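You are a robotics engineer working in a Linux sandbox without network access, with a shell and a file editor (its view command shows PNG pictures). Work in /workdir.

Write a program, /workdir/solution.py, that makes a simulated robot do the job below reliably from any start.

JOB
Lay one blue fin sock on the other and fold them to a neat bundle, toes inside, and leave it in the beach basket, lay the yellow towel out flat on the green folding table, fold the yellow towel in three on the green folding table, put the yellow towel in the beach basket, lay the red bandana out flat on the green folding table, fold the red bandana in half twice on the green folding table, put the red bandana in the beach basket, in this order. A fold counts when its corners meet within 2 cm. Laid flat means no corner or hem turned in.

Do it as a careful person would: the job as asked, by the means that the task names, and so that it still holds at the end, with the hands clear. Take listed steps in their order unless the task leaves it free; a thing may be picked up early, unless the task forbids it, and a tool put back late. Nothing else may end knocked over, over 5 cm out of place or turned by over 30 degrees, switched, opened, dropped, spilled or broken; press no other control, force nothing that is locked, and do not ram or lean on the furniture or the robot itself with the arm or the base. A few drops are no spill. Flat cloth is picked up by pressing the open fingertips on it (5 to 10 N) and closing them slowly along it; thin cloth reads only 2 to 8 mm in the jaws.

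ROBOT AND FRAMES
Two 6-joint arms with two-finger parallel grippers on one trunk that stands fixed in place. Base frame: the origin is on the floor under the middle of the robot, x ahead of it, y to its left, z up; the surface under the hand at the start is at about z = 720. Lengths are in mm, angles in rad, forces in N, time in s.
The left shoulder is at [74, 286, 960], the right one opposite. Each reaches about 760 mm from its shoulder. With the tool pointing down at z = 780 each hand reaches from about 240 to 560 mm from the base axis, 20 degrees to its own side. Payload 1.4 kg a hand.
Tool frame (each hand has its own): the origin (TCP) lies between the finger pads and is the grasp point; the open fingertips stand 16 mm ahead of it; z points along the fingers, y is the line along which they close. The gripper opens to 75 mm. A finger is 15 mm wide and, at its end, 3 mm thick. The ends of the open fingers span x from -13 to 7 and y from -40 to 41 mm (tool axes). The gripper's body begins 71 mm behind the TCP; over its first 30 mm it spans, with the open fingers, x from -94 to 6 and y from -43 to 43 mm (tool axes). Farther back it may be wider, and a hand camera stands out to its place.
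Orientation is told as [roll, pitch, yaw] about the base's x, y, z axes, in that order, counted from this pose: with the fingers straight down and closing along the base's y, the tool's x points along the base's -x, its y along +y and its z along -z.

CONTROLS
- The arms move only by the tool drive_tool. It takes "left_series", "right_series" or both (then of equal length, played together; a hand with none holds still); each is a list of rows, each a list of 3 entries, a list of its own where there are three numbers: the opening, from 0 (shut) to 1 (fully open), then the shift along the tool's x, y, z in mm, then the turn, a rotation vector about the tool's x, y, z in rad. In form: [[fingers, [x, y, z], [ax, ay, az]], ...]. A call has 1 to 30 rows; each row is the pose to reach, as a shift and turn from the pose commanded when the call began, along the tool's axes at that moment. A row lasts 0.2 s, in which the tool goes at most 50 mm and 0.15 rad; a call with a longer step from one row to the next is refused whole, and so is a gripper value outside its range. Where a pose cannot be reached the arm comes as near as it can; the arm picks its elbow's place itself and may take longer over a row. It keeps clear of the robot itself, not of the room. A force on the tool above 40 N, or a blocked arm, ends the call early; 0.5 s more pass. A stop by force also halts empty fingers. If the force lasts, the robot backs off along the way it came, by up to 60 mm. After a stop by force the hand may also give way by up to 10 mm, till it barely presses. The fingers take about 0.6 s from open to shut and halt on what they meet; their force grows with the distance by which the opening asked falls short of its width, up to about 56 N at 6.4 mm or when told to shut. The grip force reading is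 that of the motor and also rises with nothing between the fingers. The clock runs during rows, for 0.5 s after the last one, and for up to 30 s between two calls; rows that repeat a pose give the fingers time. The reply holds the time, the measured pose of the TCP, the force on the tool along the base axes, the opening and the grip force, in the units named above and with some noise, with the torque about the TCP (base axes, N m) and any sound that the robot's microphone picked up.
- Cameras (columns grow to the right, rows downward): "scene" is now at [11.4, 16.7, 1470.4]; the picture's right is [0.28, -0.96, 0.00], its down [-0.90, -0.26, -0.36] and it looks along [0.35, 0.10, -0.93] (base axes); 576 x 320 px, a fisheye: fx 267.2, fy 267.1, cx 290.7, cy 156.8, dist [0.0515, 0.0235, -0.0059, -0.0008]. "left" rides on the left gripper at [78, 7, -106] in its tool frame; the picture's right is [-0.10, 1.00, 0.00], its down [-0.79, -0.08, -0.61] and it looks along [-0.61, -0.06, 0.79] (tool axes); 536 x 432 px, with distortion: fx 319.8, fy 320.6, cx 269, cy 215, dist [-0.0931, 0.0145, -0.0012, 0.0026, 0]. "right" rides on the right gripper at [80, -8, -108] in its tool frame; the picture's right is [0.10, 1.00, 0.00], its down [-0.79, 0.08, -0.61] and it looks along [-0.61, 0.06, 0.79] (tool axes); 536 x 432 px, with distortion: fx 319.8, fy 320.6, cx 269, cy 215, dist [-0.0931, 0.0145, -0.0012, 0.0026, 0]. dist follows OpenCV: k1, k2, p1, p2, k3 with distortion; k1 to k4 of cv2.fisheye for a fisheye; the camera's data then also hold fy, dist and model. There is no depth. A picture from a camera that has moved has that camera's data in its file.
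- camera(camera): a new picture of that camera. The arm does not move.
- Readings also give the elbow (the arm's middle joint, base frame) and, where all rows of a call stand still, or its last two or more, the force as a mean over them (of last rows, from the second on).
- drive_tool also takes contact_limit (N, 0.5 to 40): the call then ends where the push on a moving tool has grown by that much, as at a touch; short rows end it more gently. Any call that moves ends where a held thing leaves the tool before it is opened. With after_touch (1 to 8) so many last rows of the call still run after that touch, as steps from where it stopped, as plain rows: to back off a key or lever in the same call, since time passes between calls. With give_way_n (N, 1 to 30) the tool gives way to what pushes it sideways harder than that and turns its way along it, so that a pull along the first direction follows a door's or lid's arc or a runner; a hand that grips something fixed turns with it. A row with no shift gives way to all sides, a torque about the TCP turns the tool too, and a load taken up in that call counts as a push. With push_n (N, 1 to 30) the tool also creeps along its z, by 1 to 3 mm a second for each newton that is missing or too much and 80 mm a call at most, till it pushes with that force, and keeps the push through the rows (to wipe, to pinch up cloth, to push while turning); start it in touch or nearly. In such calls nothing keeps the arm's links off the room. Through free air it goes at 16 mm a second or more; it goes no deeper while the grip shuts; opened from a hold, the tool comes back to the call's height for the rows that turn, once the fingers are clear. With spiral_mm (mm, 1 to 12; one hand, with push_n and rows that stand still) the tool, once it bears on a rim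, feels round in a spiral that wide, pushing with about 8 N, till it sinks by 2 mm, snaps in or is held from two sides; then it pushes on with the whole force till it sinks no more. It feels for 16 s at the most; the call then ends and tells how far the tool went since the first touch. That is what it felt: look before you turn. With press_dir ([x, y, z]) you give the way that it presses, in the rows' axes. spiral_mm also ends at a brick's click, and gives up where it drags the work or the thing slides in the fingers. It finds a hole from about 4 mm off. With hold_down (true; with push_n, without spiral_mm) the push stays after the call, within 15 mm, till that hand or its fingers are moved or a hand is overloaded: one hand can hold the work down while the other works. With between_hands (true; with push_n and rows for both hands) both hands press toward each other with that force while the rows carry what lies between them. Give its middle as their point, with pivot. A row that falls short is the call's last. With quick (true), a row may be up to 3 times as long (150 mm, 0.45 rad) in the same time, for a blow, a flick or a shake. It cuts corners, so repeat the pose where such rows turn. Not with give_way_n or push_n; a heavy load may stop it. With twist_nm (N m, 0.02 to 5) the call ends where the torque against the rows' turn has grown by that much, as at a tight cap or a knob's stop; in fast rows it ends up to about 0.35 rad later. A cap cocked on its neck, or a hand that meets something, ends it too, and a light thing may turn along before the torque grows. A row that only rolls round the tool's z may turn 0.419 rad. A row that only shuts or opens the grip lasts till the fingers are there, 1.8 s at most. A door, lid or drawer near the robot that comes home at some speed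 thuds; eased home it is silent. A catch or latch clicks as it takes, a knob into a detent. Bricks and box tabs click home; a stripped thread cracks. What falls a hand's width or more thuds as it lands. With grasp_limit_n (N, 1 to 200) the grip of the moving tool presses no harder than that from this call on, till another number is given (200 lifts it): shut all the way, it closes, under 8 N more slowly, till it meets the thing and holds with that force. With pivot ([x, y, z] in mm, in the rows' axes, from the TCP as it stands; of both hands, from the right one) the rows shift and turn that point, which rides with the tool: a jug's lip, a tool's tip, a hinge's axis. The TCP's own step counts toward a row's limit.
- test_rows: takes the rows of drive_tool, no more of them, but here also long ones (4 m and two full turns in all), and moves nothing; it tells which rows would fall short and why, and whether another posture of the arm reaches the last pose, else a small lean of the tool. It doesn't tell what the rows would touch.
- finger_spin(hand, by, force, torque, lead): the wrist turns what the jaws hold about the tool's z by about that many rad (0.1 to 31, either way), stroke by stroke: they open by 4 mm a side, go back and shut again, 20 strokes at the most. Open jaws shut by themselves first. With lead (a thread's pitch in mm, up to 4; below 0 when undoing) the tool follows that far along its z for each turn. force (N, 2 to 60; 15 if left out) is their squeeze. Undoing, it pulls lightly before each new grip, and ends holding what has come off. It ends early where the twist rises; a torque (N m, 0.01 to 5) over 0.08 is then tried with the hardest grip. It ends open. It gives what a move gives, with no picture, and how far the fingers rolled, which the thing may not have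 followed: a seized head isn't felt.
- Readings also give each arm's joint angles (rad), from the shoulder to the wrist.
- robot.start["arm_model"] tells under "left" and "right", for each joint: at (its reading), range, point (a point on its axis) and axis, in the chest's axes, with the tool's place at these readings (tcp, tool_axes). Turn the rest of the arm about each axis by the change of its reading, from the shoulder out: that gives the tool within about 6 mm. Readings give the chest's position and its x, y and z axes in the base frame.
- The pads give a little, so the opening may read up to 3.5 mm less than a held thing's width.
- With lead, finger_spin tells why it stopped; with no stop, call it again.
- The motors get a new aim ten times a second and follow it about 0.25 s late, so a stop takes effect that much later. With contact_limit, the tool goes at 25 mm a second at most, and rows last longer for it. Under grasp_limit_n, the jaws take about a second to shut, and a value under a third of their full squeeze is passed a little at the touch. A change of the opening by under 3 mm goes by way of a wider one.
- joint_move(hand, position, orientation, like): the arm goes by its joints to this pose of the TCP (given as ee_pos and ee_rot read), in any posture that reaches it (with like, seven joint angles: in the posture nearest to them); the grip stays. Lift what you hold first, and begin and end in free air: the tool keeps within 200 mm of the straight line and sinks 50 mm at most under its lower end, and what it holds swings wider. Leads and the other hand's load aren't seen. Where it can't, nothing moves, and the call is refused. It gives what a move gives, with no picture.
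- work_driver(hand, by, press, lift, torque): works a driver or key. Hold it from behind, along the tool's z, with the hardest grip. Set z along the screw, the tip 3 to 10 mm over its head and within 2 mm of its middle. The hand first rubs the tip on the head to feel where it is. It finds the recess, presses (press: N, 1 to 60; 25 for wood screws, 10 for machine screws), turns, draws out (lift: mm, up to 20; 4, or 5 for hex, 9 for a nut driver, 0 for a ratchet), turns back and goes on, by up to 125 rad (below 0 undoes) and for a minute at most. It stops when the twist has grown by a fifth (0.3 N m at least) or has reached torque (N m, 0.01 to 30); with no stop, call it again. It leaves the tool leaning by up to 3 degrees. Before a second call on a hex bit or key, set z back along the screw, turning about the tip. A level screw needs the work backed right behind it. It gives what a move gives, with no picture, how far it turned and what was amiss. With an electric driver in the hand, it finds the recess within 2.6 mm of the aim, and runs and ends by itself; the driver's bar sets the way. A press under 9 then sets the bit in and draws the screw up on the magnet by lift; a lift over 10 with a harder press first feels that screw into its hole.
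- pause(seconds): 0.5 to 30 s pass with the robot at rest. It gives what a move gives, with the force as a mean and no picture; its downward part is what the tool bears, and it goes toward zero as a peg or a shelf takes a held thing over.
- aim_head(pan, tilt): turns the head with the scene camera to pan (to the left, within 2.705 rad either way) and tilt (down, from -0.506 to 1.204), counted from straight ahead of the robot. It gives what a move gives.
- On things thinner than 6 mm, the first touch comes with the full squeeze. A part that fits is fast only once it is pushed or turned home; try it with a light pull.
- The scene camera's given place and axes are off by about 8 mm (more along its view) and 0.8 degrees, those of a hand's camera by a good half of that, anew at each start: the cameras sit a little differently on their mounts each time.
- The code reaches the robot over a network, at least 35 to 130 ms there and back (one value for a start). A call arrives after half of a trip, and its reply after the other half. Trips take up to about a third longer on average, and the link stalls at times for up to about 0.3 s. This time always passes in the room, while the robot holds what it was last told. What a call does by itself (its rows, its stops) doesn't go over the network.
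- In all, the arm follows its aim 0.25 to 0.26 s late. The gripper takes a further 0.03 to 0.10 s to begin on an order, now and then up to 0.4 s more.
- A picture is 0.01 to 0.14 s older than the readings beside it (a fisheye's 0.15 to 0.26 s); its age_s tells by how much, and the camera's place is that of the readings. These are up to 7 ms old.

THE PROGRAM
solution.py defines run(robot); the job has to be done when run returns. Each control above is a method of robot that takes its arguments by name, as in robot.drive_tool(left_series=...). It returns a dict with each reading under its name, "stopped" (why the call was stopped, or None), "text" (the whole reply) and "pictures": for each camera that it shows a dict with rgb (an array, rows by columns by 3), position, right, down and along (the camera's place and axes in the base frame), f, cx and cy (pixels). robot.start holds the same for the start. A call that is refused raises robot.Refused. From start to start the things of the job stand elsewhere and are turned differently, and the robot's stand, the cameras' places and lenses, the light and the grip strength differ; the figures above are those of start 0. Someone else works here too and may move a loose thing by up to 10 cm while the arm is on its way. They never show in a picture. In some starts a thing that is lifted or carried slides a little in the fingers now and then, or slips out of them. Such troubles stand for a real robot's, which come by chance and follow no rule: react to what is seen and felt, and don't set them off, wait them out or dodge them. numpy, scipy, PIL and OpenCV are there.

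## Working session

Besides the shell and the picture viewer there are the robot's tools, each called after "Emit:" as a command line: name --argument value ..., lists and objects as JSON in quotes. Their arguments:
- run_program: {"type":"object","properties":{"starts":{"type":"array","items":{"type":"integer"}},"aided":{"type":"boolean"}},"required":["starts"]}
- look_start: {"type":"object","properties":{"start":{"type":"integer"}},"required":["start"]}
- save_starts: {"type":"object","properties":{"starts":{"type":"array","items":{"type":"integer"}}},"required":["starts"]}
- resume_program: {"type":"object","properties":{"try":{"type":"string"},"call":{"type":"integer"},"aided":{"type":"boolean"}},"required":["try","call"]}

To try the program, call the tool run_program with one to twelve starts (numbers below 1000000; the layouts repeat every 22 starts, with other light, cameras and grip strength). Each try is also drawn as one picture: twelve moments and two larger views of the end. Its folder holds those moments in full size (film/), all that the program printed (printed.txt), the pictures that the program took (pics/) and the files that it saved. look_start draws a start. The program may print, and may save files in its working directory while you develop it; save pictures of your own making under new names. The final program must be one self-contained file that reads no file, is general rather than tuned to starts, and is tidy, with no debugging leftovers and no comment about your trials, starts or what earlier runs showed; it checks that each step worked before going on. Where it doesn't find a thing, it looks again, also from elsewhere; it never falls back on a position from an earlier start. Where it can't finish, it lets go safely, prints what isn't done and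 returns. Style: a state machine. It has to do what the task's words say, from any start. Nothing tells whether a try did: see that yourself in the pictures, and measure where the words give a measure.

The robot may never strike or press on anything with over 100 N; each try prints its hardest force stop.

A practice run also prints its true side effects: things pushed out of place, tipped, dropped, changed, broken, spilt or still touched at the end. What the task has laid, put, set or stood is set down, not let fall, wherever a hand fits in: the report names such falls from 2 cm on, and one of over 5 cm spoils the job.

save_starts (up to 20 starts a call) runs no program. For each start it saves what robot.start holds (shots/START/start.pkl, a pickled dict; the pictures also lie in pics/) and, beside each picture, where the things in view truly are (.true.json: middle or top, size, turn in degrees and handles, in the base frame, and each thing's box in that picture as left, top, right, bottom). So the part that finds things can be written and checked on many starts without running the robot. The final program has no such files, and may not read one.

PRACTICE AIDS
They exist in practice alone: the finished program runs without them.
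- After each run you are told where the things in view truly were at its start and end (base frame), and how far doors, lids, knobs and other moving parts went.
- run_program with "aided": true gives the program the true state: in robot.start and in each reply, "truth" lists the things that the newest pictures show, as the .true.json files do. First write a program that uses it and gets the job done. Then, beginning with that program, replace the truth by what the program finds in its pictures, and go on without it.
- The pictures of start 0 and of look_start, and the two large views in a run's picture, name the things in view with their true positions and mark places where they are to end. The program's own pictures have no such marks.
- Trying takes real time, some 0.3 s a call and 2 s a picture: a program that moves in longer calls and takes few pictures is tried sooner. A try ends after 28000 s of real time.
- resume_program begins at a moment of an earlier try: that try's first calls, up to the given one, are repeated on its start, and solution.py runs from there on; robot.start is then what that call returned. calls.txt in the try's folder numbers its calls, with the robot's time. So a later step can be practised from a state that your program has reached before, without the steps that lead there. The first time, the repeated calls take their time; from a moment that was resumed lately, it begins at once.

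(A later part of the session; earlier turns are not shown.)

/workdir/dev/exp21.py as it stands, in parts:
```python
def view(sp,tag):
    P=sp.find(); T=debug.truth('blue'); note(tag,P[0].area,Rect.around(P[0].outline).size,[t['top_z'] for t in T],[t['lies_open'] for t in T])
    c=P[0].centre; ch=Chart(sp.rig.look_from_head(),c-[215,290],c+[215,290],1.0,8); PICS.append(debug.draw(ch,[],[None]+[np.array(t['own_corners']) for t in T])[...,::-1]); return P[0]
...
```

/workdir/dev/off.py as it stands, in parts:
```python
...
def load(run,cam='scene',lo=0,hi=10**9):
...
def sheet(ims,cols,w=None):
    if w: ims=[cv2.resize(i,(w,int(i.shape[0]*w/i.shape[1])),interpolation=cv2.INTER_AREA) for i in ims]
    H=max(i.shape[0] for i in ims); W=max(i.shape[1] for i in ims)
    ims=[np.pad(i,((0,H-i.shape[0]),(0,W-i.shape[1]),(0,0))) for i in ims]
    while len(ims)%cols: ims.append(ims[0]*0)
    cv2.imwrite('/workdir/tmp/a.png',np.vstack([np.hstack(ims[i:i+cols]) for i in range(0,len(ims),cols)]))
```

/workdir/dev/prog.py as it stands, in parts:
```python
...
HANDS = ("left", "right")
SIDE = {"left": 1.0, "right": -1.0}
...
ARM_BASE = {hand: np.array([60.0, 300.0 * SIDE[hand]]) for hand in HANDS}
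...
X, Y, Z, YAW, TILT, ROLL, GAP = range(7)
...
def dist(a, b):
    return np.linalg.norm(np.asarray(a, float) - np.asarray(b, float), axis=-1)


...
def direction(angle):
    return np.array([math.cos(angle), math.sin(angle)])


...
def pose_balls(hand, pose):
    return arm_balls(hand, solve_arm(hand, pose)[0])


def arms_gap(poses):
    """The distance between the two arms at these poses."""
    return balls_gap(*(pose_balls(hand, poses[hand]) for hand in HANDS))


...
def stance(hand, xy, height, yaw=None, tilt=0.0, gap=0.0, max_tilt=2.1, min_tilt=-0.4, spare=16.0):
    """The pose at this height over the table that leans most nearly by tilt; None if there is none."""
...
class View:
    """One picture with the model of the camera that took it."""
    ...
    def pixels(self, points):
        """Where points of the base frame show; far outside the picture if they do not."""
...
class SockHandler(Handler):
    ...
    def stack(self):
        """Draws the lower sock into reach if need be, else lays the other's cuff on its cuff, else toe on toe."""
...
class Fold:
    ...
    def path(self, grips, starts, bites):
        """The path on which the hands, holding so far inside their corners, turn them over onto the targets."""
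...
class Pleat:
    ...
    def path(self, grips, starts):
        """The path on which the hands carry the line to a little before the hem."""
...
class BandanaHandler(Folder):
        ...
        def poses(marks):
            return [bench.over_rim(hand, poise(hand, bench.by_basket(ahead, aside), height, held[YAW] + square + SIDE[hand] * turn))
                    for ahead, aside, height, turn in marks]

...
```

```bash
cd /workdir && sed -n 260,520p src/i_spread.py
```

```text
            if asked - span > 13:
                break
        return span

    def swing_out(self, grips, span, length, away):
        """Swings the hanging cloth out and draws it back, so that its hem lands trailing; with away, the other way round."""
        def at(x, height, slack=12.0):
            return self.abreast(grips, max(2 * SWING_MIDDLE - x, 266) if away else x, height, span - slack)

        end, high = np.clip(640 - length, self.bench.near + 62, 310), min(length + 40, 540)
        start, *xs = LONG_SWING if length > 440 else SWING
        self.both([at(440, max(0.75 * high, self.rig.pose("left")[Z] - TABLE_Z - 20)), at(start, high)],
                  speed=330, turn_rate=1.0, quick=True)
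        marks = zip(xs, [high] * 3 + list(np.linspace(high - 25, max(0.2 * length, length - 270), 4)))
        self.rig.sweep(clear_path([at(*mark) for mark in marks], {hand: self.rig.pose(hand) for hand in HANDS}))
        self.both([at(end + 45, 25, 3.0), at(end, 8.0, 3.0)], speed=160)
        self.check_held(HANDS)

    def spread(self, grips, hoist, worths):
        """Hangs the cloth taut between both hands and lays it out, again if its loose corners do not land free and far off.

        A hem that was taken on the far side is laid down there again, since it would else land turned over.
        """
        rig, bench = self.rig, self.bench
        self.take(grips)
        rig.move(hoist, turn_rate=0.7)
        span = self.tauten(grips)
        length, tries, stretched = self.hanging_length(HANDS), 1, 0.0
        note("taut", span, [(rig.arms[h].width, nearest(self.fabric.colour, rig.arms[h].tip())) for h in HANDS], "length", length, lowest(self.fabric.colour, rig), "flip", [int(g.spot.inward @ perp(grips["right"].spot.point - grips["left"].spot.point) < 0) for g in grips.values()], [round(rig.pose(h)[YAW], 1) for h in HANDS])  # dbg
        for held, hanging in (self.fabric.sides, self.fabric.sides[::-1]):
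            if 0.8 * held < span < 1.04 * held and length > 0.8 * hanging:
                length, tries, stretched = min(length, hanging - 10), 3, hanging - 60
        away = tries > 1 and length < 440 and on_far_side(grips["left"].spot, grips["right"].spot)
        for attempt in range(tries):
            self.swing_out(grips, span, length, away)
            if attempt + 1 < tries:
                chart = bench.overview()
                sheets = [Sheet(patch, self.fabric) for patch in chart.patches(self.fabric.colour, 3000, bench.on_table(chart))]
                note("  lay", stretched, [(round(f, 2), round(c.point[0] - rig.pose("left")[X])) for c, f in sheets[0].corners]); show("held", chart, [], [], self.fabric.colour)  # dbg
                if sum(freedom > 0.5 and abs(corner.point[0] - rig.pose("left")[X]) > stretched - 15 * attempt
                       for sheet in sheets for corner, freedom in sheet.corners) >= 2:
                    break
        self.remember([(rig.pose(hand)[:2], worths[grip.spot]) for hand, grip in grips.items()],
                      span > 0.92 * math.hypot(*self.fabric.sides))
        across = {hand: perp(direction(rig.pose(hand)[YAW])) for hand in HANDS}
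        bench.smooth_out({hand: way * np.sign(way @ [1 if away else -1, SIDE[hand]]) for hand, way in across.items()}, sweep=30)

    def room_from_others(self):
        """How far each cell of the last chart lies from the other sheet."""
        other = self.chart.mask("red" if self.fabric is TOWEL else "yellow") & self.bench.on_table(self.chart)
        return self.chart.depth(~grown(shrunk(other, 4), 4))

    def rated_holds(self, sheet):
        """The sheet's holds, their worth amended by what the last handling showed."""
        room = self.room_from_others()
        holds = [hold for hold in sheet.holds() if self.bench.basket.inside(hold.point) < -45 and self.chart.at(room, hold.point) > 45]
        points = [hold for hold in holds if hold.spot.pointed]
        for place, worth in self.known:
            hold = min(points, key=lambda hold: dist(hold.point, place), default=None)
            if hold and dist(hold.point, place) < 90:
                hold.worth = max(hold.worth, 0.6 * worth)
        for hold in holds:
            hold.worth *= 0.4**sum(dist(hold.point, place) < 45 for place in self.shunned)
        return holds

    def ranked_pairs(self, sheet, holds):
        pairs = []
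        for pair in itertools.combinations(holds, 2):
            again = sum(any(dist(hold.point, place) < 65 for place in self.released) for hold in pair)
            novelty = (0.1, 1.0, 0.1) if self.diagonal else (1.0, 1.0, 0.4)
            kept = all(any(dist(hold.point, place) < 65 for place in self.presented) for hold in pair)
            pairs.append((sheet.promise(*pair) * self.chance.uniform(0.85, 1.15) * novelty[again] * (1 + 0.6 * kept), pair))
        least = 0.04 if self.released else 0.5
        return sorted((pair for pair in pairs if pair[0] > least), key=lambda pair: -pair[0])[:40]

    def plan_spread(self, first, second):
        for grips in itertools.islice(two_hand_grips(first, second, self.laying_finish), 3):
            try:
                return grips, self.plan_hoist(grips)
            except Setback:
                continue
        return None

    def improve(self, sheet):
        """Picks the cloth up by its most promising holds and lays it out anew, or first turns them to the hands."""
        holds = self.rated_holds(sheet)
        pairs = self.ranked_pairs(sheet, holds)
        options = [(promise, pair, False) for promise, pair in pairs]
        if self.slides < 5 and sheet.openness() > 0.4:
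            options += [(0.55 * promise, pair, True) for promise, pair in pairs[:4]]
        for promise, pair, slid in sorted(options, key=lambda option: -option[0]):
            spots = [hold.spot for hold in pair]
            if slid and self.present(sheet.patch, spots):
                return
            plan = None if slid else self.plan_spread(*spots)
            if plan:
                note("pair", promise, pairs[0][0], [round(float(h.worth), 2) for h in pair], [np.r_[g.pose[:2].round(), g.pose[3:5], g.turn] for g in plan[0].values()])  # dbg
                self.shunned += [hold.point for hold in pair]
                self.spread(*plan, {hold.spot: hold.worth for hold in pair})
                return
        for hold in sorted(holds, key=lambda hold: -hold.worth):
            grip = one_hand_grip(hold.spot)
            if grip:
                note("single", hold.worth, grip.hand, grip.pose[[0, 1, 3, 4]])  # dbg
                self.shunned.append(hold.point)
                self.trail(grip, hold.worth)
                return
        raise Setback(f"the {self.fabric.name} lies out of reach")

    def touch_up(self, quad):
        """Strokes out the worst flaw, a curled corner or a slack side; tells whether there was a way left to try."""
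        slack, nicks, level = -quad.excess(self.fabric.sides[::-1]), quad.nicks(), self.fabric.thickness
        if nicks.max() - self.leeway > max(slack.max() - 3, 11):
            choices = [(nicks.argmax(),) * 2]
        else:
            choices = itertools.permutations((slack.argmax(), (slack.argmax() + 1) % 4))
        for choice in sorted(set(choices) - self.stroked, key=lambda choice: -quad.points[choice[0], 0]):
            self.stroked.add(choice)
            end, rest = (quad.corners[i].point + 55 * quad.corners[i].inward for i in choice)
            if choice[0] == choice[1]:
                return self.flatten(quad.corners[choice[0]], level)
            steps = np.outer((0, 25, 50, 75), unit(end - rest))
            if self.stroke(end - steps, unit(end - rest), rest + steps, level):
                return True
        return False

    def lay_out(self):
        """Touches the cloth up if it only has a wrinkle, else lays it anew, or finds it flat."""
        sheet = self.look()
        self.opened = sheet.openness() > 0.7
        if sheet.openness() > 0.8:
            quad, (warp, nick) = sheet.quad(), sheet.flaws()
            if (warp > 0 or nick > self.leeway) and warp < 50 and nick < 25 and self.touch_up(quad):
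                return AGAIN
            if warp < WARP_LEEWAY and nick <= self.leeway:
                self.way, self.slides = quad.way, 0
                return DONE
            self.leeway += 0.7 * (warp < WARP_LEEWAY)
        self.improve(sheet)
        return AGAIN

    def make_room(self):
        """Moves the heap of this cloth a step further out of the working space and off the way to the basket."""
        bench, heap = self.bench, self.find()[0]
        space, entry = Rect((480.0, bench.middle), 0.0, (800.0, 540.0)), bench.by_basket(100, -170)

        def clearance(points):
            return np.minimum(-space.inside(points), off_line(points, space.centre + [50, 0], entry) - 135)

        if (clearance(heap.cells()) < 0).mean() < 0.04 + 0.2 * bool(self.shunned):
            self.shunned = []
            return DONE
        places = self.chart.grid[::8, ::8].reshape(-1, 2)
        places = places[places[:, 0] > bench.near + 55]
        free = np.minimum.reduce([self.chart.at(self.room_from_others(), places), bench.table.inside(places), -bench.basket.inside(places)])
        places = places[free > 90]
        room = (np.minimum(clearance(places), 130) + 0.3 * np.minimum(-space.inside(places), 170)
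                + 0.2 * free[free > 90] - 0.05 * dist(places, heap.centre))
        reached = {hand: (abs(dist(places, ARM_BASE[hand]) - 410) < 180) & (places @ [1, SIDE[hand] / 4] > 275) for hand in HANDS}
        aim = places[np.argmax(np.where(reached["left"] | reached["right"], room, -math.inf))]
        inner = self.chart.grid[self.chart.depth(heap.mask) > 20][::23]
        for hand in sorted(HANDS, key=lambda hand: dist(places[reached[hand]], aim).min(initial=math.inf)):
            grips = (one_hand_grip(Bulk(point, (1, 0), math.pi), [hand]) for point in inner[np.argsort(dist(inner, heap.centre))])
            grip = next((grip for grip in grips if grip), None)
            if grip:
                own, room = places[reached[hand]], room[reached[hand]]
                end = own[dist(own, aim).argmin()]
                self.shift_heap(grip, own[np.argmax(room - 3 * abs(dist(own, end) - 90))], end)
                self.shunned = [end]
                return AGAIN
        raise Setback(f"the {self.fabric.name} lies out of reach")

    def shift_heap(self, grip, start, end, pad=8.0):
        """Lifts the cloth and lowers it into a heap that reaches from start to end."""
        hand = grip.hand
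        note("shift", hand, grip.pose[:2], start, end)  # dbg
        self.take({hand: grip}, pad=pad)
        held = self.rig.pose(hand)
        marks = [(held[:2], 120), (0.7 * held[:2] + 0.3 * start, 400), (start, 480), (start, 260), (end, 110), (end, 35)]
        self.rig.move({hand: [poise(hand, place, height, outward(hand, place) + held[YAW] - outward(hand, held))
                              for place, height in marks]})
        self.bench.release([hand], gap=45)

    # -- sliding

    def present(self, patch, spots):
        """Slides the cloth toward where both hands can take these two spots, if there is such a place."""
        first, second = (spot.point for spot in spots)
        abreast = wrap(math.pi / 2 - heading(first - second), math.pi)
        for turn in (abreast, abreast - math.copysign(math.pi, abreast)):
            ring, between = (turned(points - patch.centre, turn) for points in (patch.outline, (first + second) / 2))
            nearest_x = np.clip(600 - np.ptp(ring[:, 0]), self.bench.near + 50, 290)
            goal = np.array([nearest_x - ring[:, 0].min(), self.bench.middle - between[1]])
            if ((abs(turn) > 0.2 or dist(goal, patch.centre) > 25)
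                    and self.plan_spread(*(spot.carried(patch.centre, goal, turn) for spot in spots))):
                self.slides, self.presented = self.slides + 1, [first, second]
                self.slide(patch, goal, np.clip(turn, -1.6, 1.6))
                return True
        return False

    def course(self, patch, goal, turn):
        """The places and turns of the cloth's centre on its way to the goal, giving the basket a berth."""
        marks, aside = [(patch.centre, 0.0)], unit(self.bench.by_basket(0, 1) - self.bench.basket.centre)
        for done in np.linspace(0, 1, 9)[1:]:
            place = patch.centre + done * (goal - patch.centre)
            overlap = self.bench.basket.inside(place + turned(patch.outline - patch.centre, done * turn)).max()
            marks.append((place - max(0.0, overlap + 15) * aside, done * turn))
        return marks

    def plan_slide(self, patch, course):
        """The least rumpling with which two hands can press on the cloth and take it along, and their paths, if any."""
        chart, (goal, turn) = patch.chart, course[-1]
        cells, inner = (chart.grid[mask] - patch.centre for mask in (patch.mask, chart.depth(patch.mask) > 40))
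        if not len(inner):
            return math.inf, None
        rays = [direction(angle) for angle in np.arange(0, 2 * math.pi, math.pi / 8)]
        arms = np.unique([share * inner[np.argmax(inner @ ray - narrow * abs(inner @ perp(ray)))] // 8 * 8 + 4
                          for ray in rays for share, narrow in ((1.0, 0.0), (1.0, 3.0), (0.7, 3.0))], axis=0)
        options = []
        for hand in HANDS:
            paths = [(arm, [poise(hand, place + turned(arm, angle), self.fabric.thickness / 2, angle - turn / 2)
                            for place, angle in course]) for arm in arms]
            options.append([(arm, path, np.array([pose_balls(hand, pose) for pose in path])) for arm, path in paths
                            if all(map(upright, path))])
        flow = unit(turned(goal - patch.centre, -turn / 4) + turn * perp(cells[::37]))
        rated = [(rumpling(cells[::37], flow, left[0], right[0]), left, right) for left, right in itertools.product(*options)]
        for rumple, left, right in sorted(rated, key=lambda option: option[0]):
            if balls_gap(left[2], right[2]).min() > ARMS_APART + 8 * self.rig.clashes:
                return rumple, {hand: [altered(pose, gap=55) for pose in option[1]] for hand, option in zip(HANDS, (left, right))}
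        return math.inf, None

    def slide(self, patch, goal, turn):
        """Slides the lying cloth under the fingertips toward the goal, as far as it goes smoothly in one stroke."""
        best = (math.inf, None, None)
        for shift, twist, toll in ((1.0, 1.0, 1.0), (1.0, 0.55, 1.15), (0.5, 0.55, 1.25), (0.5, 0.3, 1.6), (1.0, 0.0, 4.0)):
            if best[0] > SMOOTH_SLIDE * toll:
                course = self.course(patch, patch.centre + shift * (goal - patch.centre), OVERTURN * twist * turn)
                rumple, paths = self.plan_slide(patch, course)
                note("  rumple", shift, twist, rumple, level=2)  # dbg
                best = min(best, (toll * max(rumple, SMOOTH_SLIDE), course, paths), key=lambda option: option[0])
        _, course, paths = best
        if not paths:
            raise Setback(f"the {self.fabric.name} cannot be slid from where it lies")
        goal, turn = course[-1][0], course[-1][1] / OVERTURN
        note("slide", patch.centre, goal, turn, round(best[0]), [np.r_[p[0][:2], p[-1][:2]].round() for p in paths.values()])  # dbg
        self.bench.slide(paths, self.fabric.thickness)
        self.rig.clashes = 0

        def moved(place):
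            return goal + turned(place - patch.centre, turn)

        for places in self.released, self.shunned, self.presented:
            places[:] = map(moved, places)
        self.known = [(moved(place), worth) for place, worth in self.known]
        self.way, self.stroked = turned(self.way, turn), set()
```

```bash
cd /workdir && cat dev/off.py; cat dev/ed.py; sed -n 1,75p src/b_vision.py; sed -n 95,139p src/j_socks.py; ls runs/076_start35/meta | head
```

```text
"""offline access to the pictures of a run"""
import sys,glob,pickle,os,numpy as np,cv2
sys.path.insert(0,'/workdir/dev')
import debug
from prog import *
def load(run,cam='scene',lo=0,hi=10**9):
    st=int(run.rstrip('/').split('start')[-1].split('_')[0])
    f=run+'/calib.pkl' if os.path.exists(run+'/calib.pkl') else f'/workdir/dev/cache/{st}.pkl'
    mounts,E,table,basket=pickle.load(open(f,'rb'))
    b=Bench(None); b.table=Rect(*table); b.basket=Rect(*basket)
    for f in sorted(glob.glob(run+'/meta/*.pkl')):
        n=int(f[-8:-4])
        if not lo<=n<=hi: continue
        m=pickle.load(open(f,'rb'))
        if m['camera'] not in cam: continue
        if 'rgb' not in m['picture']:
            k=sorted(glob.glob(run+'/meta/*.pkl')).index(f)
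            pics=sorted([p for p in glob.glob(run+'/pics/*.png') if not os.path.basename(p).startswith('000')],key=lambda p:int(os.path.basename(p).split('_')[0]))
            pics=pics[len(pics)-len(glob.glob(run+'/meta/*.pkl')):]
            m['picture']['rgb']=cv2.imread(pics[k])[...,::-1]
        v=View(m['picture']); v.balance(np.array([90.,132,112])); c=m['camera']
        if c=='scene': v=v.remounted(mounts['scene'])
        else:
            a=Arm(c,m['reply']); a.errors=E[c]; v=hand_view(v,c,a.joints,a.errors,mounts[c]); v.hidden=gripper_mask(v,*a.frame(),a.width)
        T={}
        for t in m['truth'] or []:
            if 'own_corners' in t: T.setdefault(t['name'].split()[0],[]).append(t)
        yield n,v,b,T
def chart(v,b,step=2.0,height=3.0):
    low,_,high,_=b.table.corners(margin=30); return Chart(v,low,high,step,height)
def sheet(ims,cols,w=None):
    if w: ims=[cv2.resize(i,(w,int(i.shape[0]*w/i.shape[1])),interpolation=cv2.INTER_AREA) for i in ims]
    H=max(i.shape[0] for i in ims); W=max(i.shape[1] for i in ims)
    ims=[np.pad(i,((0,H-i.shape[0]),(0,W-i.shape[1]),(0,0))) for i in ims]
    while len(ims)%cols: ims.append(ims[0]*0)
    cv2.imwrite('/workdir/tmp/a.png',np.vstack([np.hstack(ims[i:i+cols]) for i in range(0,len(ims),cols)]))
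def sub(f,*pairs):
    s=open(f).read()
    for a,b in zip(pairs[::2],pairs[1::2]):
        assert s.count(a)>=1,(f,a); s=s.replace(a,b)
    open(f,'w').write(s)

def cut(f,a,b,new):
    s=open(f).read(); i=s.index(a); j=s.index(b,i) if b else len(s); open(f,'w').write(s[:i]+new+s[j:])
# ---------------------------------------------------------------- pictures

TABLE_COLOUR = np.array([0.68, 1.0, 0.85], np.float32)


def disc(radius):
    size = 2 * max(1, int(round(radius))) + 1
    return cv2.getStructuringElement(cv2.MORPH_ELLIPSE, (size, size))


def grown(mask, radius):
    return cv2.dilate(mask.astype(np.uint8), disc(radius)) > 0


def shrunk(mask, radius):
    return cv2.erode(mask.astype(np.uint8), disc(radius)) > 0


def pieces(mask, least):
    """The connected parts of a mask with at least so many pixels, largest first."""
    count, labels, stats, _ = cv2.connectedComponentsWithStats(mask.astype(np.uint8))
    order = sorted(range(1, count), key=lambda i: -stats[i, cv2.CC_STAT_AREA])
    return [labels == i for i in order if stats[i, cv2.CC_STAT_AREA] >= least]


def coloured(image, name):
    """Which pixels have this colour, in an image scaled so that the table shows as TABLE_COLOUR."""
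    r, g, b = image[..., 0], image[..., 1], image[..., 2]
    if name == "green":
        return (g > 1.14 * r) & (g < 2.3 * r + 0.05) & (b < 1.03 * g) & (b > 0.62 * g) & (g > 0.22)
    if name == "blue":
        return (b > 1.3 * g + 0.03) & (b > 1.8 * r + 0.05)
    if name == "yellow":
        return (r > 0.92 * g) & (r < 1.55 * g) & (b < 0.66 * g - 0.03) & (g > 0.25)
    if name == "red":
        return (r > 1.55 * g + 0.04) & (r > 1.6 * b + 0.04) & (b > 0.62 * g - 0.04)
    if name == "white":
        return (r > 0.9 * g) & (r > 0.9 * b) & (r > 0.85)
    if name == "tan":
        return (r > 1.0 * g) & (r < 1.8 * g) & (b < 0.75 * g) & (g > 0.1)
    if name == "weave":
        return (r > 0.92 * g) & (r < 1.6 * g) & (b < 0.75 * g) & ((b > 0.45 * g) | (g - b < 0.42))
    return (image.max(-1) < 0.55) & (image.max(-1) - image.min(-1) < 0.09)


class View:
    """One picture with the model of the camera that took it."""

    def __init__(self, picture):
        self.rgb = np.ascontiguousarray(picture["rgb"], dtype=np.uint8)
        self.origin = np.array(picture["position"], float)
        self.axes = np.array([picture[k] for k in ("right", "down", "along")], float).T
        self.focal = np.array([picture["f"], picture.get("fy", picture["f"])], float)
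        self.centre = np.array([picture["cx"], picture["cy"]], float)
        self.fisheye = picture.get("model") == "fisheye"
        self.lens = np.array(picture.get("dist", np.zeros(5)), float)
        self.image = None
        self.hidden = np.zeros(self.rgb.shape[:2], bool)

    def balance(self, fallback):
        """Scales the colours by those of the table, and returns the table's colour."""
        rows, cols = np.mgrid[2:self.rgb.shape[0]:6, 2:self.rgb.shape[1]:6].reshape(2, -1)
        x, y = self.on_plane(np.column_stack([cols, rows]), TABLE_Z).T
        samples = self.rgb[rows, cols].astype(np.float32)
        r, g, b = samples.T
        table = ((g > 1.17 * r) & (g < 2.1 * r) & (b < 1.12 * g) & (b > 0.65 * g) & (g > 40)
                 & (x > 150) & (x < 850) & (abs(y) < 700))
        colour = np.median(samples[table], axis=0) if table.sum() > 120 else fallback
        self.image = self.rgb.astype(np.float32) * (TABLE_COLOUR / colour).astype(np.float32)
        return colour

    def remounted(self, mount):
        """This view with the camera shifted (mm) and turned (mrad) along its own axes."""
        view = copy.copy(self)
        view.origin = self.origin + self.axes @ mount[:3]
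        hand = grip.hand
        self.take({hand: grip}, 0.7, dip=0.07)
        pose = self.rig.pose(hand)
        stroke = target - (spot.depth - 10) * onward - pose[:2]
        self.rig.move({hand: [poise(hand, pose[:2] + share * stroke, level + rise, pose[YAW] + share * turn,
                                    (1 - share) * lean_of(pose)) for share, rise in FOLD_ARC]}, speed=110)
        self.check_held([hand])
        self.bench.smooth_out({hand: onward}, sweep=20)
        shots(self.rig, [hand])  # dbg

    def fold(self, index):
        """Folds one more toe (index 0) or cuff (1) over the pair's middle third, if one still sticks out."""
        patch, end = self.find()[0], self.lower.ends()[index]
        share, level = ((0.64, 16.0), (0.33, 22.0))[index]
        target, cells = self.lower.point(share), patch.cells()
        out = cells[dist(cells, end.point) < dist(cells, target) - 100]
        show("sockfold", self.chart, [self.lower.outline], [[target], out[::40]], "blue"); note("SOCKFOLD", index, patch.area, len(out) * 4, Rect.around(patch.outline).size.round(), true_local("blue", patch.centre, self.lower.leg))  # dbg
        if len(out) * self.chart.step**2 < 1200:
            return DONE
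        self.turn_over(end_among(out, end), target, level)
        return AGAIN

    def stow(self):
        """Grips the bundle and sets it down in the basket."""
        bench, rig, hand = self.bench, self.rig, self.bench.basket_hand
        patch, axis = self.find()[0], unit(self.lower.point(0.67) - self.lower.point(0.33))
        grip = one_hand_grip(Bulk(patch.centre, axis, 0.8), [hand])
        if grip is None:
            raise Setback("the socks lie out of reach")
        self.take({hand: grip}, pad=8.0)
        held = rig.pose(hand)
        rig.move({hand: [poise(hand, place, 170, held[YAW]) for place in (held[:2], bench.by_basket(*bench.nook()))]}, speed=150)
        bench.track_basket()
        place, offset = bench.by_basket(*bench.nook()), held[:2] - patch.centre
        rig.move({hand: [bench.over_rim(hand, poise(hand, place + share * offset, height, held[YAW]))
                         for share, height in ((-1.0, 130), (0.0, 70), (1.0, 18))]}, speed=110)
        self.check_held([hand])
        bench.release([hand], gap=45)
        return DONE

    def check_stowed(self):
        bench = self.bench
        patches = bench.look_into_basket(self.fabric.colour)
        if patches: show("insock", patches[0].chart, [bench.basket.corners(), patches[0].outline], [], "blue"); note("IN", patches[0].area, Rect.around(patches[0].outline).size.round(), true_local("blue", bench.basket.centre, bench.basket.axes[0]))  # dbg
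        return DONE if patches and (bench.basket.inside(patches[0].cells()) > -15).mean() > 0.8 else UNDONE
0004.pkl
0007.pkl
0013.pkl
```

```bash
cd /workdir && sed -n 1,120p src/e_plan.py; grep -n "def poise" -A22 src/a_geometry.py; cat tmp/t2.py | head -60
```

```text
# ---------------------------------------------------------------- planning grips

PINCH_TILT = 0.62
ARMS_APART = 14.0
HOVER = 60.0


def seen_outlines(patches):
    return np.vstack([np.zeros((0, 2))] + [patch.outline[patch.real] for patch in patches])


class Spot:
    """A place to pinch: one finger comes down so deep inside the cloth's outline, the other a gap further out."""

    YAWS = 24

    def __init__(self, point, inward, depth, slack=0.55, pointed=False, gap=None):
        self.point, self.inward, self.depth = np.array(point, float), unit(inward), depth
        self.slack, self.pointed = slack, pointed
        self.gap = gap or depth + 12.0

    def shifted(self, by):
        spot = copy.copy(self)
        spot.point = self.point + by
        return spot

    def carried(self, pivot, goal, turn):
        """This spot once the cloth's point at the pivot has come to the goal, and the cloth has turned."""
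        spot = copy.copy(self)
        spot.point, spot.inward = goal + turned(self.point - pivot, turn), turned(self.inward, turn)
        return spot

    def sighted(self, patches):
        """Where this spot lies on outlines seen anew; None if it is not there."""
        seen = [corner.point for patch in patches for corner in patch.corners()
                if self.pointed and corner.inward @ self.inward > 0.7 and dist(corner.point, self.point) < 30]
        seen = seen or [point for patch in patches for point in patch.outline[patch.real] if dist(point, self.point) < 35]
        return min(seen, key=lambda point: dist(point, self.point), default=None)

    def closing(self, pose):
        """The way from the outer to the inner finger of a hand in this pose."""
        across = perp(direction(pose[YAW]))
        return across * np.sign(across @ self.inward)

    def pose(self, like, deeper=0.0, dip=0.0):
        """The pinch's pose for a hand that is turned like this one, rolled by dip onto its outer finger."""
        gap, closing = min(JAW, self.gap + deeper), self.closing(like)
        pose = altered(like, self.point + (self.depth + deeper) * self.inward - gap / 2 * closing, gap=gap)
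        pose[ROLL] += dip * (closing @ perp(direction(pose[YAW])))
        return pose

    def options(self, hand, tilts=(0.0,)):
        """The poses with which this hand can pinch here, each with its awkwardness, handiest first."""
        if dist(self.point, ARM_BASE[hand]) > 670:
            return []
        bearing, found = outward(hand, self.point), []
        for angle in np.linspace(0, 2 * math.pi, self.YAWS, endpoint=False):
            off = abs(wrap(angle, math.pi))
            twist = wrap(heading(perp(self.inward)) + angle - bearing)
            if off > self.slack or abs(twist) > MAX_TWIST:
                continue
            upright = self.pose([0, 0, TABLE_Z, bearing + twist, 0, 0, 0])
            for tilt in tilts:
                pose = stance(hand, upright[:2], 0, upright[YAW], tilt, upright[GAP], PINCH_TILT)
                if pose is not None and within_reach(hand, altered(pose, height=HOVER), 6.0):
                    found.append((1.0 * off**2 + 0.1 * abs(twist) + 0.5 * abs(pose[TILT]), pose))
        return sorted(found, key=lambda option: option[0])


class HemCorner(Spot):
    """The place where two straight sides of a flat cloth meet, whatever the shape of its very tip."""

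    YAWS = 36

    def __init__(self, point, sides, depth, gap=None):
        super().__init__(point, sides[0] + sides[1], depth, slack=0.55, gap=gap)
        self.sides = sides

    def sighted(self, patches):
        ring = seen_outlines(patches) - self.point
        shifts = []
        for along, inward in (self.sides, self.sides[::-1]):
            beside = ring[(abs(ring @ along - 60) < 40) & (abs(ring @ inward) < np.minimum(30, ring @ along - 5))]
            if len(beside) >= 6:
                shifts.append(np.median(beside @ inward) * inward)
        return self.point + sum(shifts) if shifts else None


class Flank(Spot):
    """A place on a flat cloth's side, to be pinched with both fingers on the cloth, closing along that side."""

    INSET = 22.0

    def __init__(self, point, along, across):
        super().__init__(point, along, 0.0, gap=50.0)
        self.across = across

    def pose(self, like, deeper=0.0, dip=0.0):
        return altered(like, self.point + self.INSET * self.across, gap=self.gap + deeper)

    def sighted(self, patches):
        ring = seen_outlines(patches) - self.point
        beside = ring[(abs(ring @ self.inward) < 50) & (abs(ring @ self.across) < 30)]
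        return self.point + np.median(beside @ self.across) * self.across if len(beside) >= 6 else None


class Bulk(Spot):
    """A place well inside a cloth, to be gripped with both fingers on it."""

    def __init__(self, point, across, slack, gap=JAW):
        super().__init__(point, across, gap / 2, slack, gap=gap)

    def pose(self, like, deeper=0.0, dip=0.0):
        return altered(like, self.point, gap=min(JAW, self.gap + deeper))

    def sighted(self, patches):
        return self.point if any(dist(patch.cells(), self.point).min() < 10 for patch in patches) else None


class Grip:
213:def poise(hand, xy, height, yaw=None, lean=(0.0, 0.0), spare=16.0):
214-    """A pose for carrying, as near to this yaw and lean (base axes) as the arm allows; None if there is none."""
215-    bearing = outward(hand, xy)
216-    twist = 0.0 if yaw is None else np.clip(yaw - bearing, -MAX_TWIST, MAX_TWIST)
217-    for yaw in bearing + np.linspace(twist, 0.0, 1 + int(abs(twist) / 0.2)):
218-        pose = np.array([xy[0], xy[1], TABLE_Z + height, yaw, *turned(lean, -yaw), 0.0])
219-        for more in LEANS:
220-            if within_reach(hand, leaned(hand, pose, more), spare):
221-                return leaned(hand, pose, more)
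222-    return None
223-
224-
225-def pressing(hand, pose, force):
226-    """The pose to command so that the soft joints press the fingertips straight down where they stand in this one."""
227-    def tip_frame(q):
228-        chain, axes = arm_frames(hand, q)
229-        return chain[4] + axes @ TCP_TO_TIP, axes
230-
231-    q = solve_arm(hand, pose)[0]
232-    levers = np.array([tip_frame(q + 1e-4 * step)[0][2] - tip_frame(q)[0][2] for step in np.eye(6)]) / 1e-4
233-    tip, axes = tip_frame(q - force * levers / JOINT_STIFFNESS)
234-    yaw, tilt, roll = tool_angles(axes)
235-    return np.array([*tip, pose[YAW] + wrap(yaw - pose[YAW]), tilt, roll, pose[GAP]])
import sys; sys.path.insert(0,'/workdir/dev')
from fake import *
import off
n,v,b0,T=next(off.load('/workdir/runs/056_start4')); c=off.chart(v,b0); SO=[p.outline-[500,-40] for p in c.patches('blue',8000,b0.on_table(c))]
debug.S['quiet']=True; Handler.left_behind=lambda *a:False; SO=[o-2*-perp(unit(np.roll(o,-2,0)-np.roll(o,2,0))) for o in SO]
MK={Fold:Fold.make,Pleat:Pleat.make}
LUMP={0:((309,-422),(609,-442)),1:((640,426),(301,445)),3:((653,96),(385,47)),4:((604,299),(327,296)),5:((561,94),(269,125)),13:((639,35),(341,63)),9:((656,1),(313,-8)),20:((570,242),(291,246)),7:((726,331),(428,295)),16:((321,-359),(624,-412))}
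for lay in map(int,sys.argv[1:]):
    b=bench(lay); W=b.rig.things; S=job_states(b); print('layout',lay,b.middle); k=-1 if lay in(0,16) else 1
    W['blue']=[b.table.centre+k*o for o in SO]; so=S[1].act.__self__
    tr('stack',S[1].act)
    l=so.lower; cuff=l.ends()[1]; sh=min((r*unit(cuff.point-l.centre) for r in range(0,240,30)),key=so.awkwardness); print('   shift',sh); so.lower=l=l.moved(l.centre+sh); W['blue']=[l.outline]
    tr('stack',S[1].act); tr('toes',S[2].act); tr('cuffs',S[3].act); W['blue']=box(*l.point(.5),0,130,90); tr('toes',S[2].act); tr('cuffs',S[3].act)
    tr('stow',S[4].act)
    W['blue']=box(*b.by_basket(*b.nook()),0,130,90); tr('check',S[5].act)
    W['red']=box(*LUMP[lay][0],0,140,250); W['yellow']=box(*LUMP[lay][1],0,200,230)
    for i in range(4):
        if tr('room',S[6].act)!=AGAIN: break
        e=S[6].act.__self__.shunned[0]; print('   ->',e); W['red']=box(*e,0,160,160)
    del W['red']
    for o,col in((7,'yellow'),(10,'red')):
        sp=S[o].act.__self__; F=sp.fabric; W.pop('yellow',0); W[col]=box(390 if o==7 else 450,b.middle,0,*F.sides)
        def slide(patch,goal,turn,f=sp.slide):
            sp.known=[(patch.centre,1)]; w=sp.way; f(patch,goal,turn); t=wrap(heading(sp.way)-heading(w)); e=sp.known[0][0]; e=e-10*unit(e-patch.centre); W[col]=[e+turned(W[col][0]-patch.centre,t)]; print('     slide',goal.round(),round(turn,2),e.round(),round(t,2))
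        def flip(fold,h,grips,f=MK[sp.manner]):
            f(fold,h,grips); way=fold.way if o==7 else list(fold.targets.values())[0][2]; P=W[col][0]; size=F.creases[i].size; c=P.mean(0); c=c+way*(((P-c)@way).max()-4-size[0]/2); W[col]=box(*c,heading(way),*size); print('     flip')
        def draw(*a,f=sp.carry,**k):
            f(*a,**k); print('     draw'); W[col]=box(*b.basket.centre,0,*F.creases[-1].size[::-1]) if sp.set_down else W[col]
        sp.slide,sp.manner.make,sp.carry=slide,flip,draw
        tr('lay',S[o].act); q=sp.look().quad()
        q.sides[0]-=25; tr('draw',lambda:sp.touch_up(q))
        for i in range(len(F.creases)+1):
            for j in range(5):
                if tr(S[o+1+i].name,S[o+1+i].act)!=AGAIN: break
        W[col]=box(*b.by_basket(70,-150),0.7*SIDE[b.basket_hand],*F.creases[-1].size); sp.set_down=False; W[col]=box(*b.basket.centre,0,150,150); tr('again',S[o+1+len(F.creases)].act)
```

```bash
cd /workdir && cp -r src tmp/src_bak7 && ls runs/076_start35/pics | head; ls dev/prog.py; cat > tmp/t9.py <<'E'
import sys; sys.path.insert(0,'/workdir/dev')
from off import *
run='/workdir/runs/076_start35'
pics=sorted([p for p in glob.glob(run+'/pics/*.png') if not os.path.basename(p).startswith('000')],key=lambda p:int(os.path.basename(p).split('_')[0]))
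print(pics, glob.glob(run+'/*'))
sheet([cv2.imread(p) for p in pics[:3]],2)
E
python3 tmp/t9.py; cat runs/076_start35/printed.txt | head -30; grep -n "def look_from_head" -A22 src/c_rig.py; sed -n 105,175p src/b_vision.py
```

```text
000_left.json
000_left.png
000_right.json
000_right.png
000_scene.json
000_scene.png
004_scene.json
004_scene.png
007_scene.json
007_scene.png
dev/prog.py
['/workdir/runs/076_start35/pics/004_scene.png', '/workdir/runs/076_start35/pics/007_scene.png', '/workdir/runs/076_start35/pics/014_scene.png'] ['/workdir/runs/076_start35/log.txt', '/workdir/runs/076_start35/film', '/workdir/runs/076_start35/variant.txt', '/workdir/runs/076_start35/calls.txt', '/workdir/runs/076_start35/solution.py', '/workdir/runs/076_start35/meta', '/workdir/runs/076_start35/printed.txt', '/workdir/runs/076_start35/pics', '/workdir/runs/076_start35/full.txt', '/workdir/runs/076_start35/film.png']
206:    def look_from_head(self, pan=0.0):
207-        if pan != self.pan:
208-            self.read(self.robot.aim_head(pan=pan, tilt=HEAD_TILT))
209-            self.pan = pan
210-        view = self.snapshot("scene").remounted(self.mounts["scene"])
211-        layer = np.zeros(view.hidden.shape, np.uint8)
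212-        for hand, arm in self.arms.items():
213-            balls = arm_balls(hand, arm.joints + arm.errors[:6] / 1000) + np.r_[arm.errors[6:], 0]
214-            balls[:2, 3] += arm.width / 2
215-            for ball, (u, v) in zip(balls, view.pixels(balls[:, :3])):
216-                radius = 1.15 * view.focal[0] * min(ball[3], 46) / dist(ball[:3], view.origin)
217-                cv2.circle(layer, (int(u), int(v)), int(radius), 1, -1)
218-        front = np.linspace([PLATE_FRONT + 4, -412, 895], [PLATE_FRONT + 4, 412, 895], 12)
219-        plate = view.pixels(np.vstack([front, front[::-1] - [200, 0, 0]]))
220-        cv2.fillPoly(layer, [plate[plate[:, 0] > -1e3].astype(np.int32)], 1)
221-        view.hidden = layer > 0
222-        return view
223-
224-    def look_from_hand(self, hand):
225-        arm = self.arms[hand]
226-        view = hand_view(self.snapshot(hand), hand, arm.joints, arm.errors, self.mounts[hand])
227-        view.hidden = gripper_mask(view, *arm.frame(), arm.width)
228-        return view
        return np.column_stack([flat, np.ones(len(flat))]) @ self.axes.T

    def on_plane(self, pixels, z):
        rays = self.rays(pixels)
        return self.origin[:2] + rays[:, :2] * ((z - self.origin[2]) / np.minimum(rays[:, 2:], -1e-3))


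class Chart:
    """A view redrawn as seen from straight above: columns run along x, rows along y."""

    def __init__(self, view, low, high, step, height=3.0):
        self.low, self.step = np.array(low, float), step
        xs, ys = (np.arange(low[i], high[i], step) for i in range(2))
        self.grid = np.stack(np.meshgrid(xs, ys), -1)
        level = np.full(self.grid.shape[:2] + (1,), TABLE_Z + height)
        where = view.pixels(np.concatenate([self.grid, level], -1)).astype(np.float32)
        self.image = cv2.remap(view.image, where, None, cv2.INTER_LINEAR)
        self.seen = cv2.remap((~view.hidden).astype(np.float32), where, None, cv2.INTER_LINEAR) > 0.99

    def complete_with(self, other):
        fresh = other.seen & ~self.seen
        self.image[fresh] = other.image[fresh]
        self.seen |= fresh

    def mask(self, colour):
        return coloured(self.image, colour) & self.seen

    def cells(self, xy):
        return (np.asarray(xy, float) - self.low) / self.step

    def at(self, layer, xy):
        """The values of a layer of this chart at points of the table."""
        cells = np.round(self.cells(xy)).astype(int)
        return layer[np.clip(cells[..., 1], 0, layer.shape[0] - 1), np.clip(cells[..., 0], 0, layer.shape[1] - 1)]

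    def polygon(self, corners):
        layer = np.zeros(self.seen.shape, np.uint8)
        cv2.fillPoly(layer, [np.round(self.cells(corners)).astype(np.int32)], 1)
        return layer > 0

    def depth(self, mask):
        """How many mm each cell lies inside the mask."""
        return np.minimum(cv2.distanceTransform(mask.astype(np.uint8), cv2.DIST_L2, 5), max(mask.shape)) * self.step

    def patches(self, colour, least, within=None):
        """The pieces of cloth of this colour, with their white pattern, from an area of least mm2 on."""
        allowed = self.seen if within is None else within
        mask = self.mask(colour) & allowed
        if colour != "blue":
            core = grown(shrunk(mask, 2 / self.step), 2 / self.step)
            mask = core | (self.mask("white") & allowed & grown(core, 26 / self.step))
            bridged = shrunk(grown(mask, 9 / self.step), 9 / self.step)
            mask |= bridged & ~self.mask("green") & self.seen
        mask = grown(shrunk(mask, 2 / self.step), 2 / self.step)
        found = [ndimage.binary_fill_holes(part) for part in pieces(mask, least / self.step**2)]
        return [Patch(self, part) for part in found if (part & self.mask(colour)).sum() > 0.3 * part.sum()]


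class Patch:
    """The outline of a thing on a chart: points counter-clockwise, 2 mm apart."""

    SPACING = 2.0

    def __init__(self, chart, mask):
        self.chart, self.mask = chart, mask
        self.area = mask.sum() * chart.step**2
        self.centre = chart.grid[mask].mean(0)
        contour = max(cv2.findContours(mask.astype(np.uint8), cv2.RETR_EXTERNAL, cv2.CHAIN_APPROX_NONE)[0], key=len)
        ring = contour[:, 0].astype(float)[::1 if cv2.contourArea(contour, True) > 0 else -1]
        ring = ndimage.gaussian_filter1d(chart.low + chart.step * ring, 1.0, axis=0, mode="wrap")
        ring = np.vstack([ring, ring[:1]])
```

View /workdir/tmp/a.png

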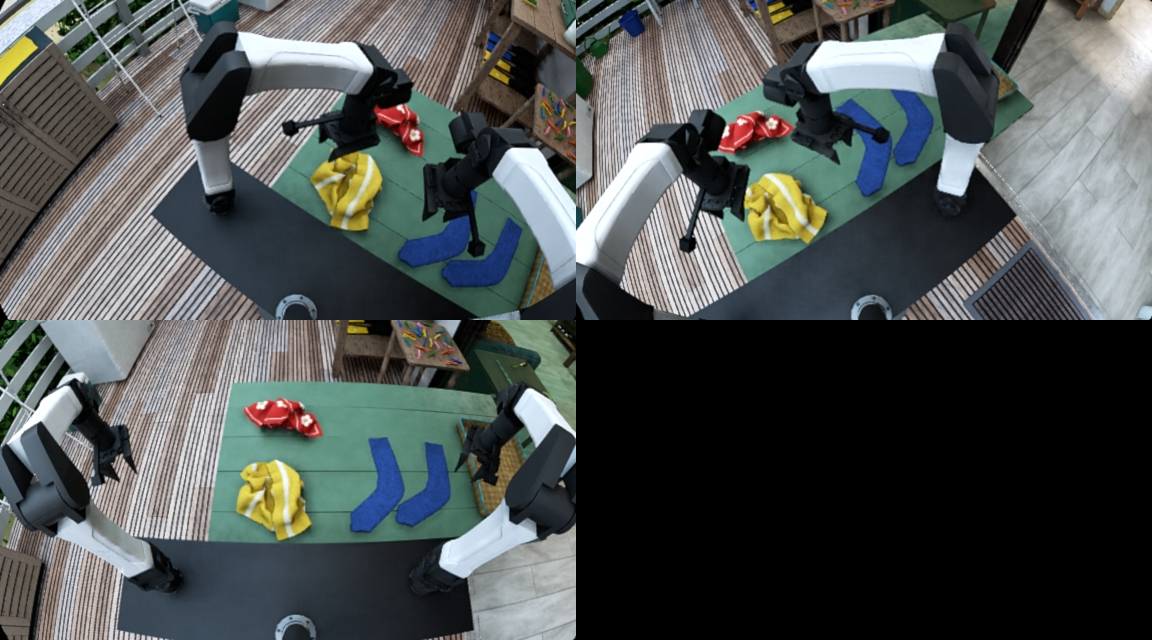

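```bash
cd /workdir && cat > tmp/t9.py <<'E'
import sys; sys.path.insert(0,'/workdir/dev')
from off import *
run='/workdir/runs/076_start35'
V=[]
for f in sorted(glob.glob(run+'/meta/*.pkl')):
    m=pickle.load(open(f,'rb')); m['picture']['rgb']=np.zeros((320,576,3),np.uint8); V.append(View(m['picture']))
def hid(view,poses):
    layer=np.zeros((320,576),np.uint8)
    for h,p in poses.items():
        balls=pose_balls(h,p); balls[:2,3]+=25
        for ball,(u,v) in zip(balls,view.pixels(balls[:,:3])):
            cv2.circle(layer,(int(u),int(v)),int(1.15*view.focal[0]*min(ball[3],46)/dist(ball[:3],view.origin)),1,-1)
    return layer>0
def seen(view,poses,c):
    g=np.stack(np.meshgrid(np.arange(-200,201,10),np.arange(-145,146,10)),-1).reshape(-1,2)+c
    uv=view.pixels(np.c_[g,np.full(len(g),760)]).round().astype(int); ok=(uv[:,0]>=0)&(uv[:,0]<576)&(uv[:,1]>=0)&(uv[:,1]<320)
    return ok&~hid(view,poses)[uv[:,1].clip(0,319),uv[:,0].clip(0,575)]
B=[(550,400),(400,-350),(493,-573),(400,-750),(562,-427),(350,-700),(450,-500),(444,-781),(400,-550),(523,425)]
for r,a,z in((270,-0.6,215),(400,-0.4,215),(480,-0.3,215),(520,-0.3,170),(560,-0.3,170),(520,-0.35,150)):
    P={h:stance(h,ARM_BASE[h]+r*direction(a*SIDE[h]),z,gap=50) for h in HANDS}
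    if P['left'] is None: print(r,'none'); continue
    print(r,a,z,round(P['left'][TILT],2),round(arms_gap(P)),[round((seen(V[0],P,c)|seen(V[1],P,c)).mean(),2) for c in B])
E
python3 tmp/t9.py | sed 's/np.float64//g'
```

```text
270 -0.6 215 0.0 75 [(0.26), (0.61), (0.22), (0.31), (0.23), (0.17), (0.34), (0.45), (0.27), (0.31)]
400 -0.4 215 0.1 100 [(0.49), (0.73), (0.39), (0.93), (0.41), (0.86), (0.41), (0.96), (0.46), (0.46)]
480 -0.3 215 0.3 153 [(0.56), (0.74), (0.48), (0.99), (0.48), (0.94), (0.48), (1.0), (0.52), (0.49)]
520 -0.3 170 0.4 137 [(0.49), (0.68), (0.52), (1.0), (0.43), (0.98), (0.49), (1.0), (0.54), (0.47)]
560 -0.3 170 0.5 121 [(0.46), (0.62), (0.62), (1.0), (0.46), (1.0), (0.51), (1.0), (0.58), (0.47)]
520 -0.35 150 0.3 76 [(0.47), (0.52), (0.76), (1.0), (0.48), (1.0), (0.53), (1.0), (0.69), (0.49)]
```

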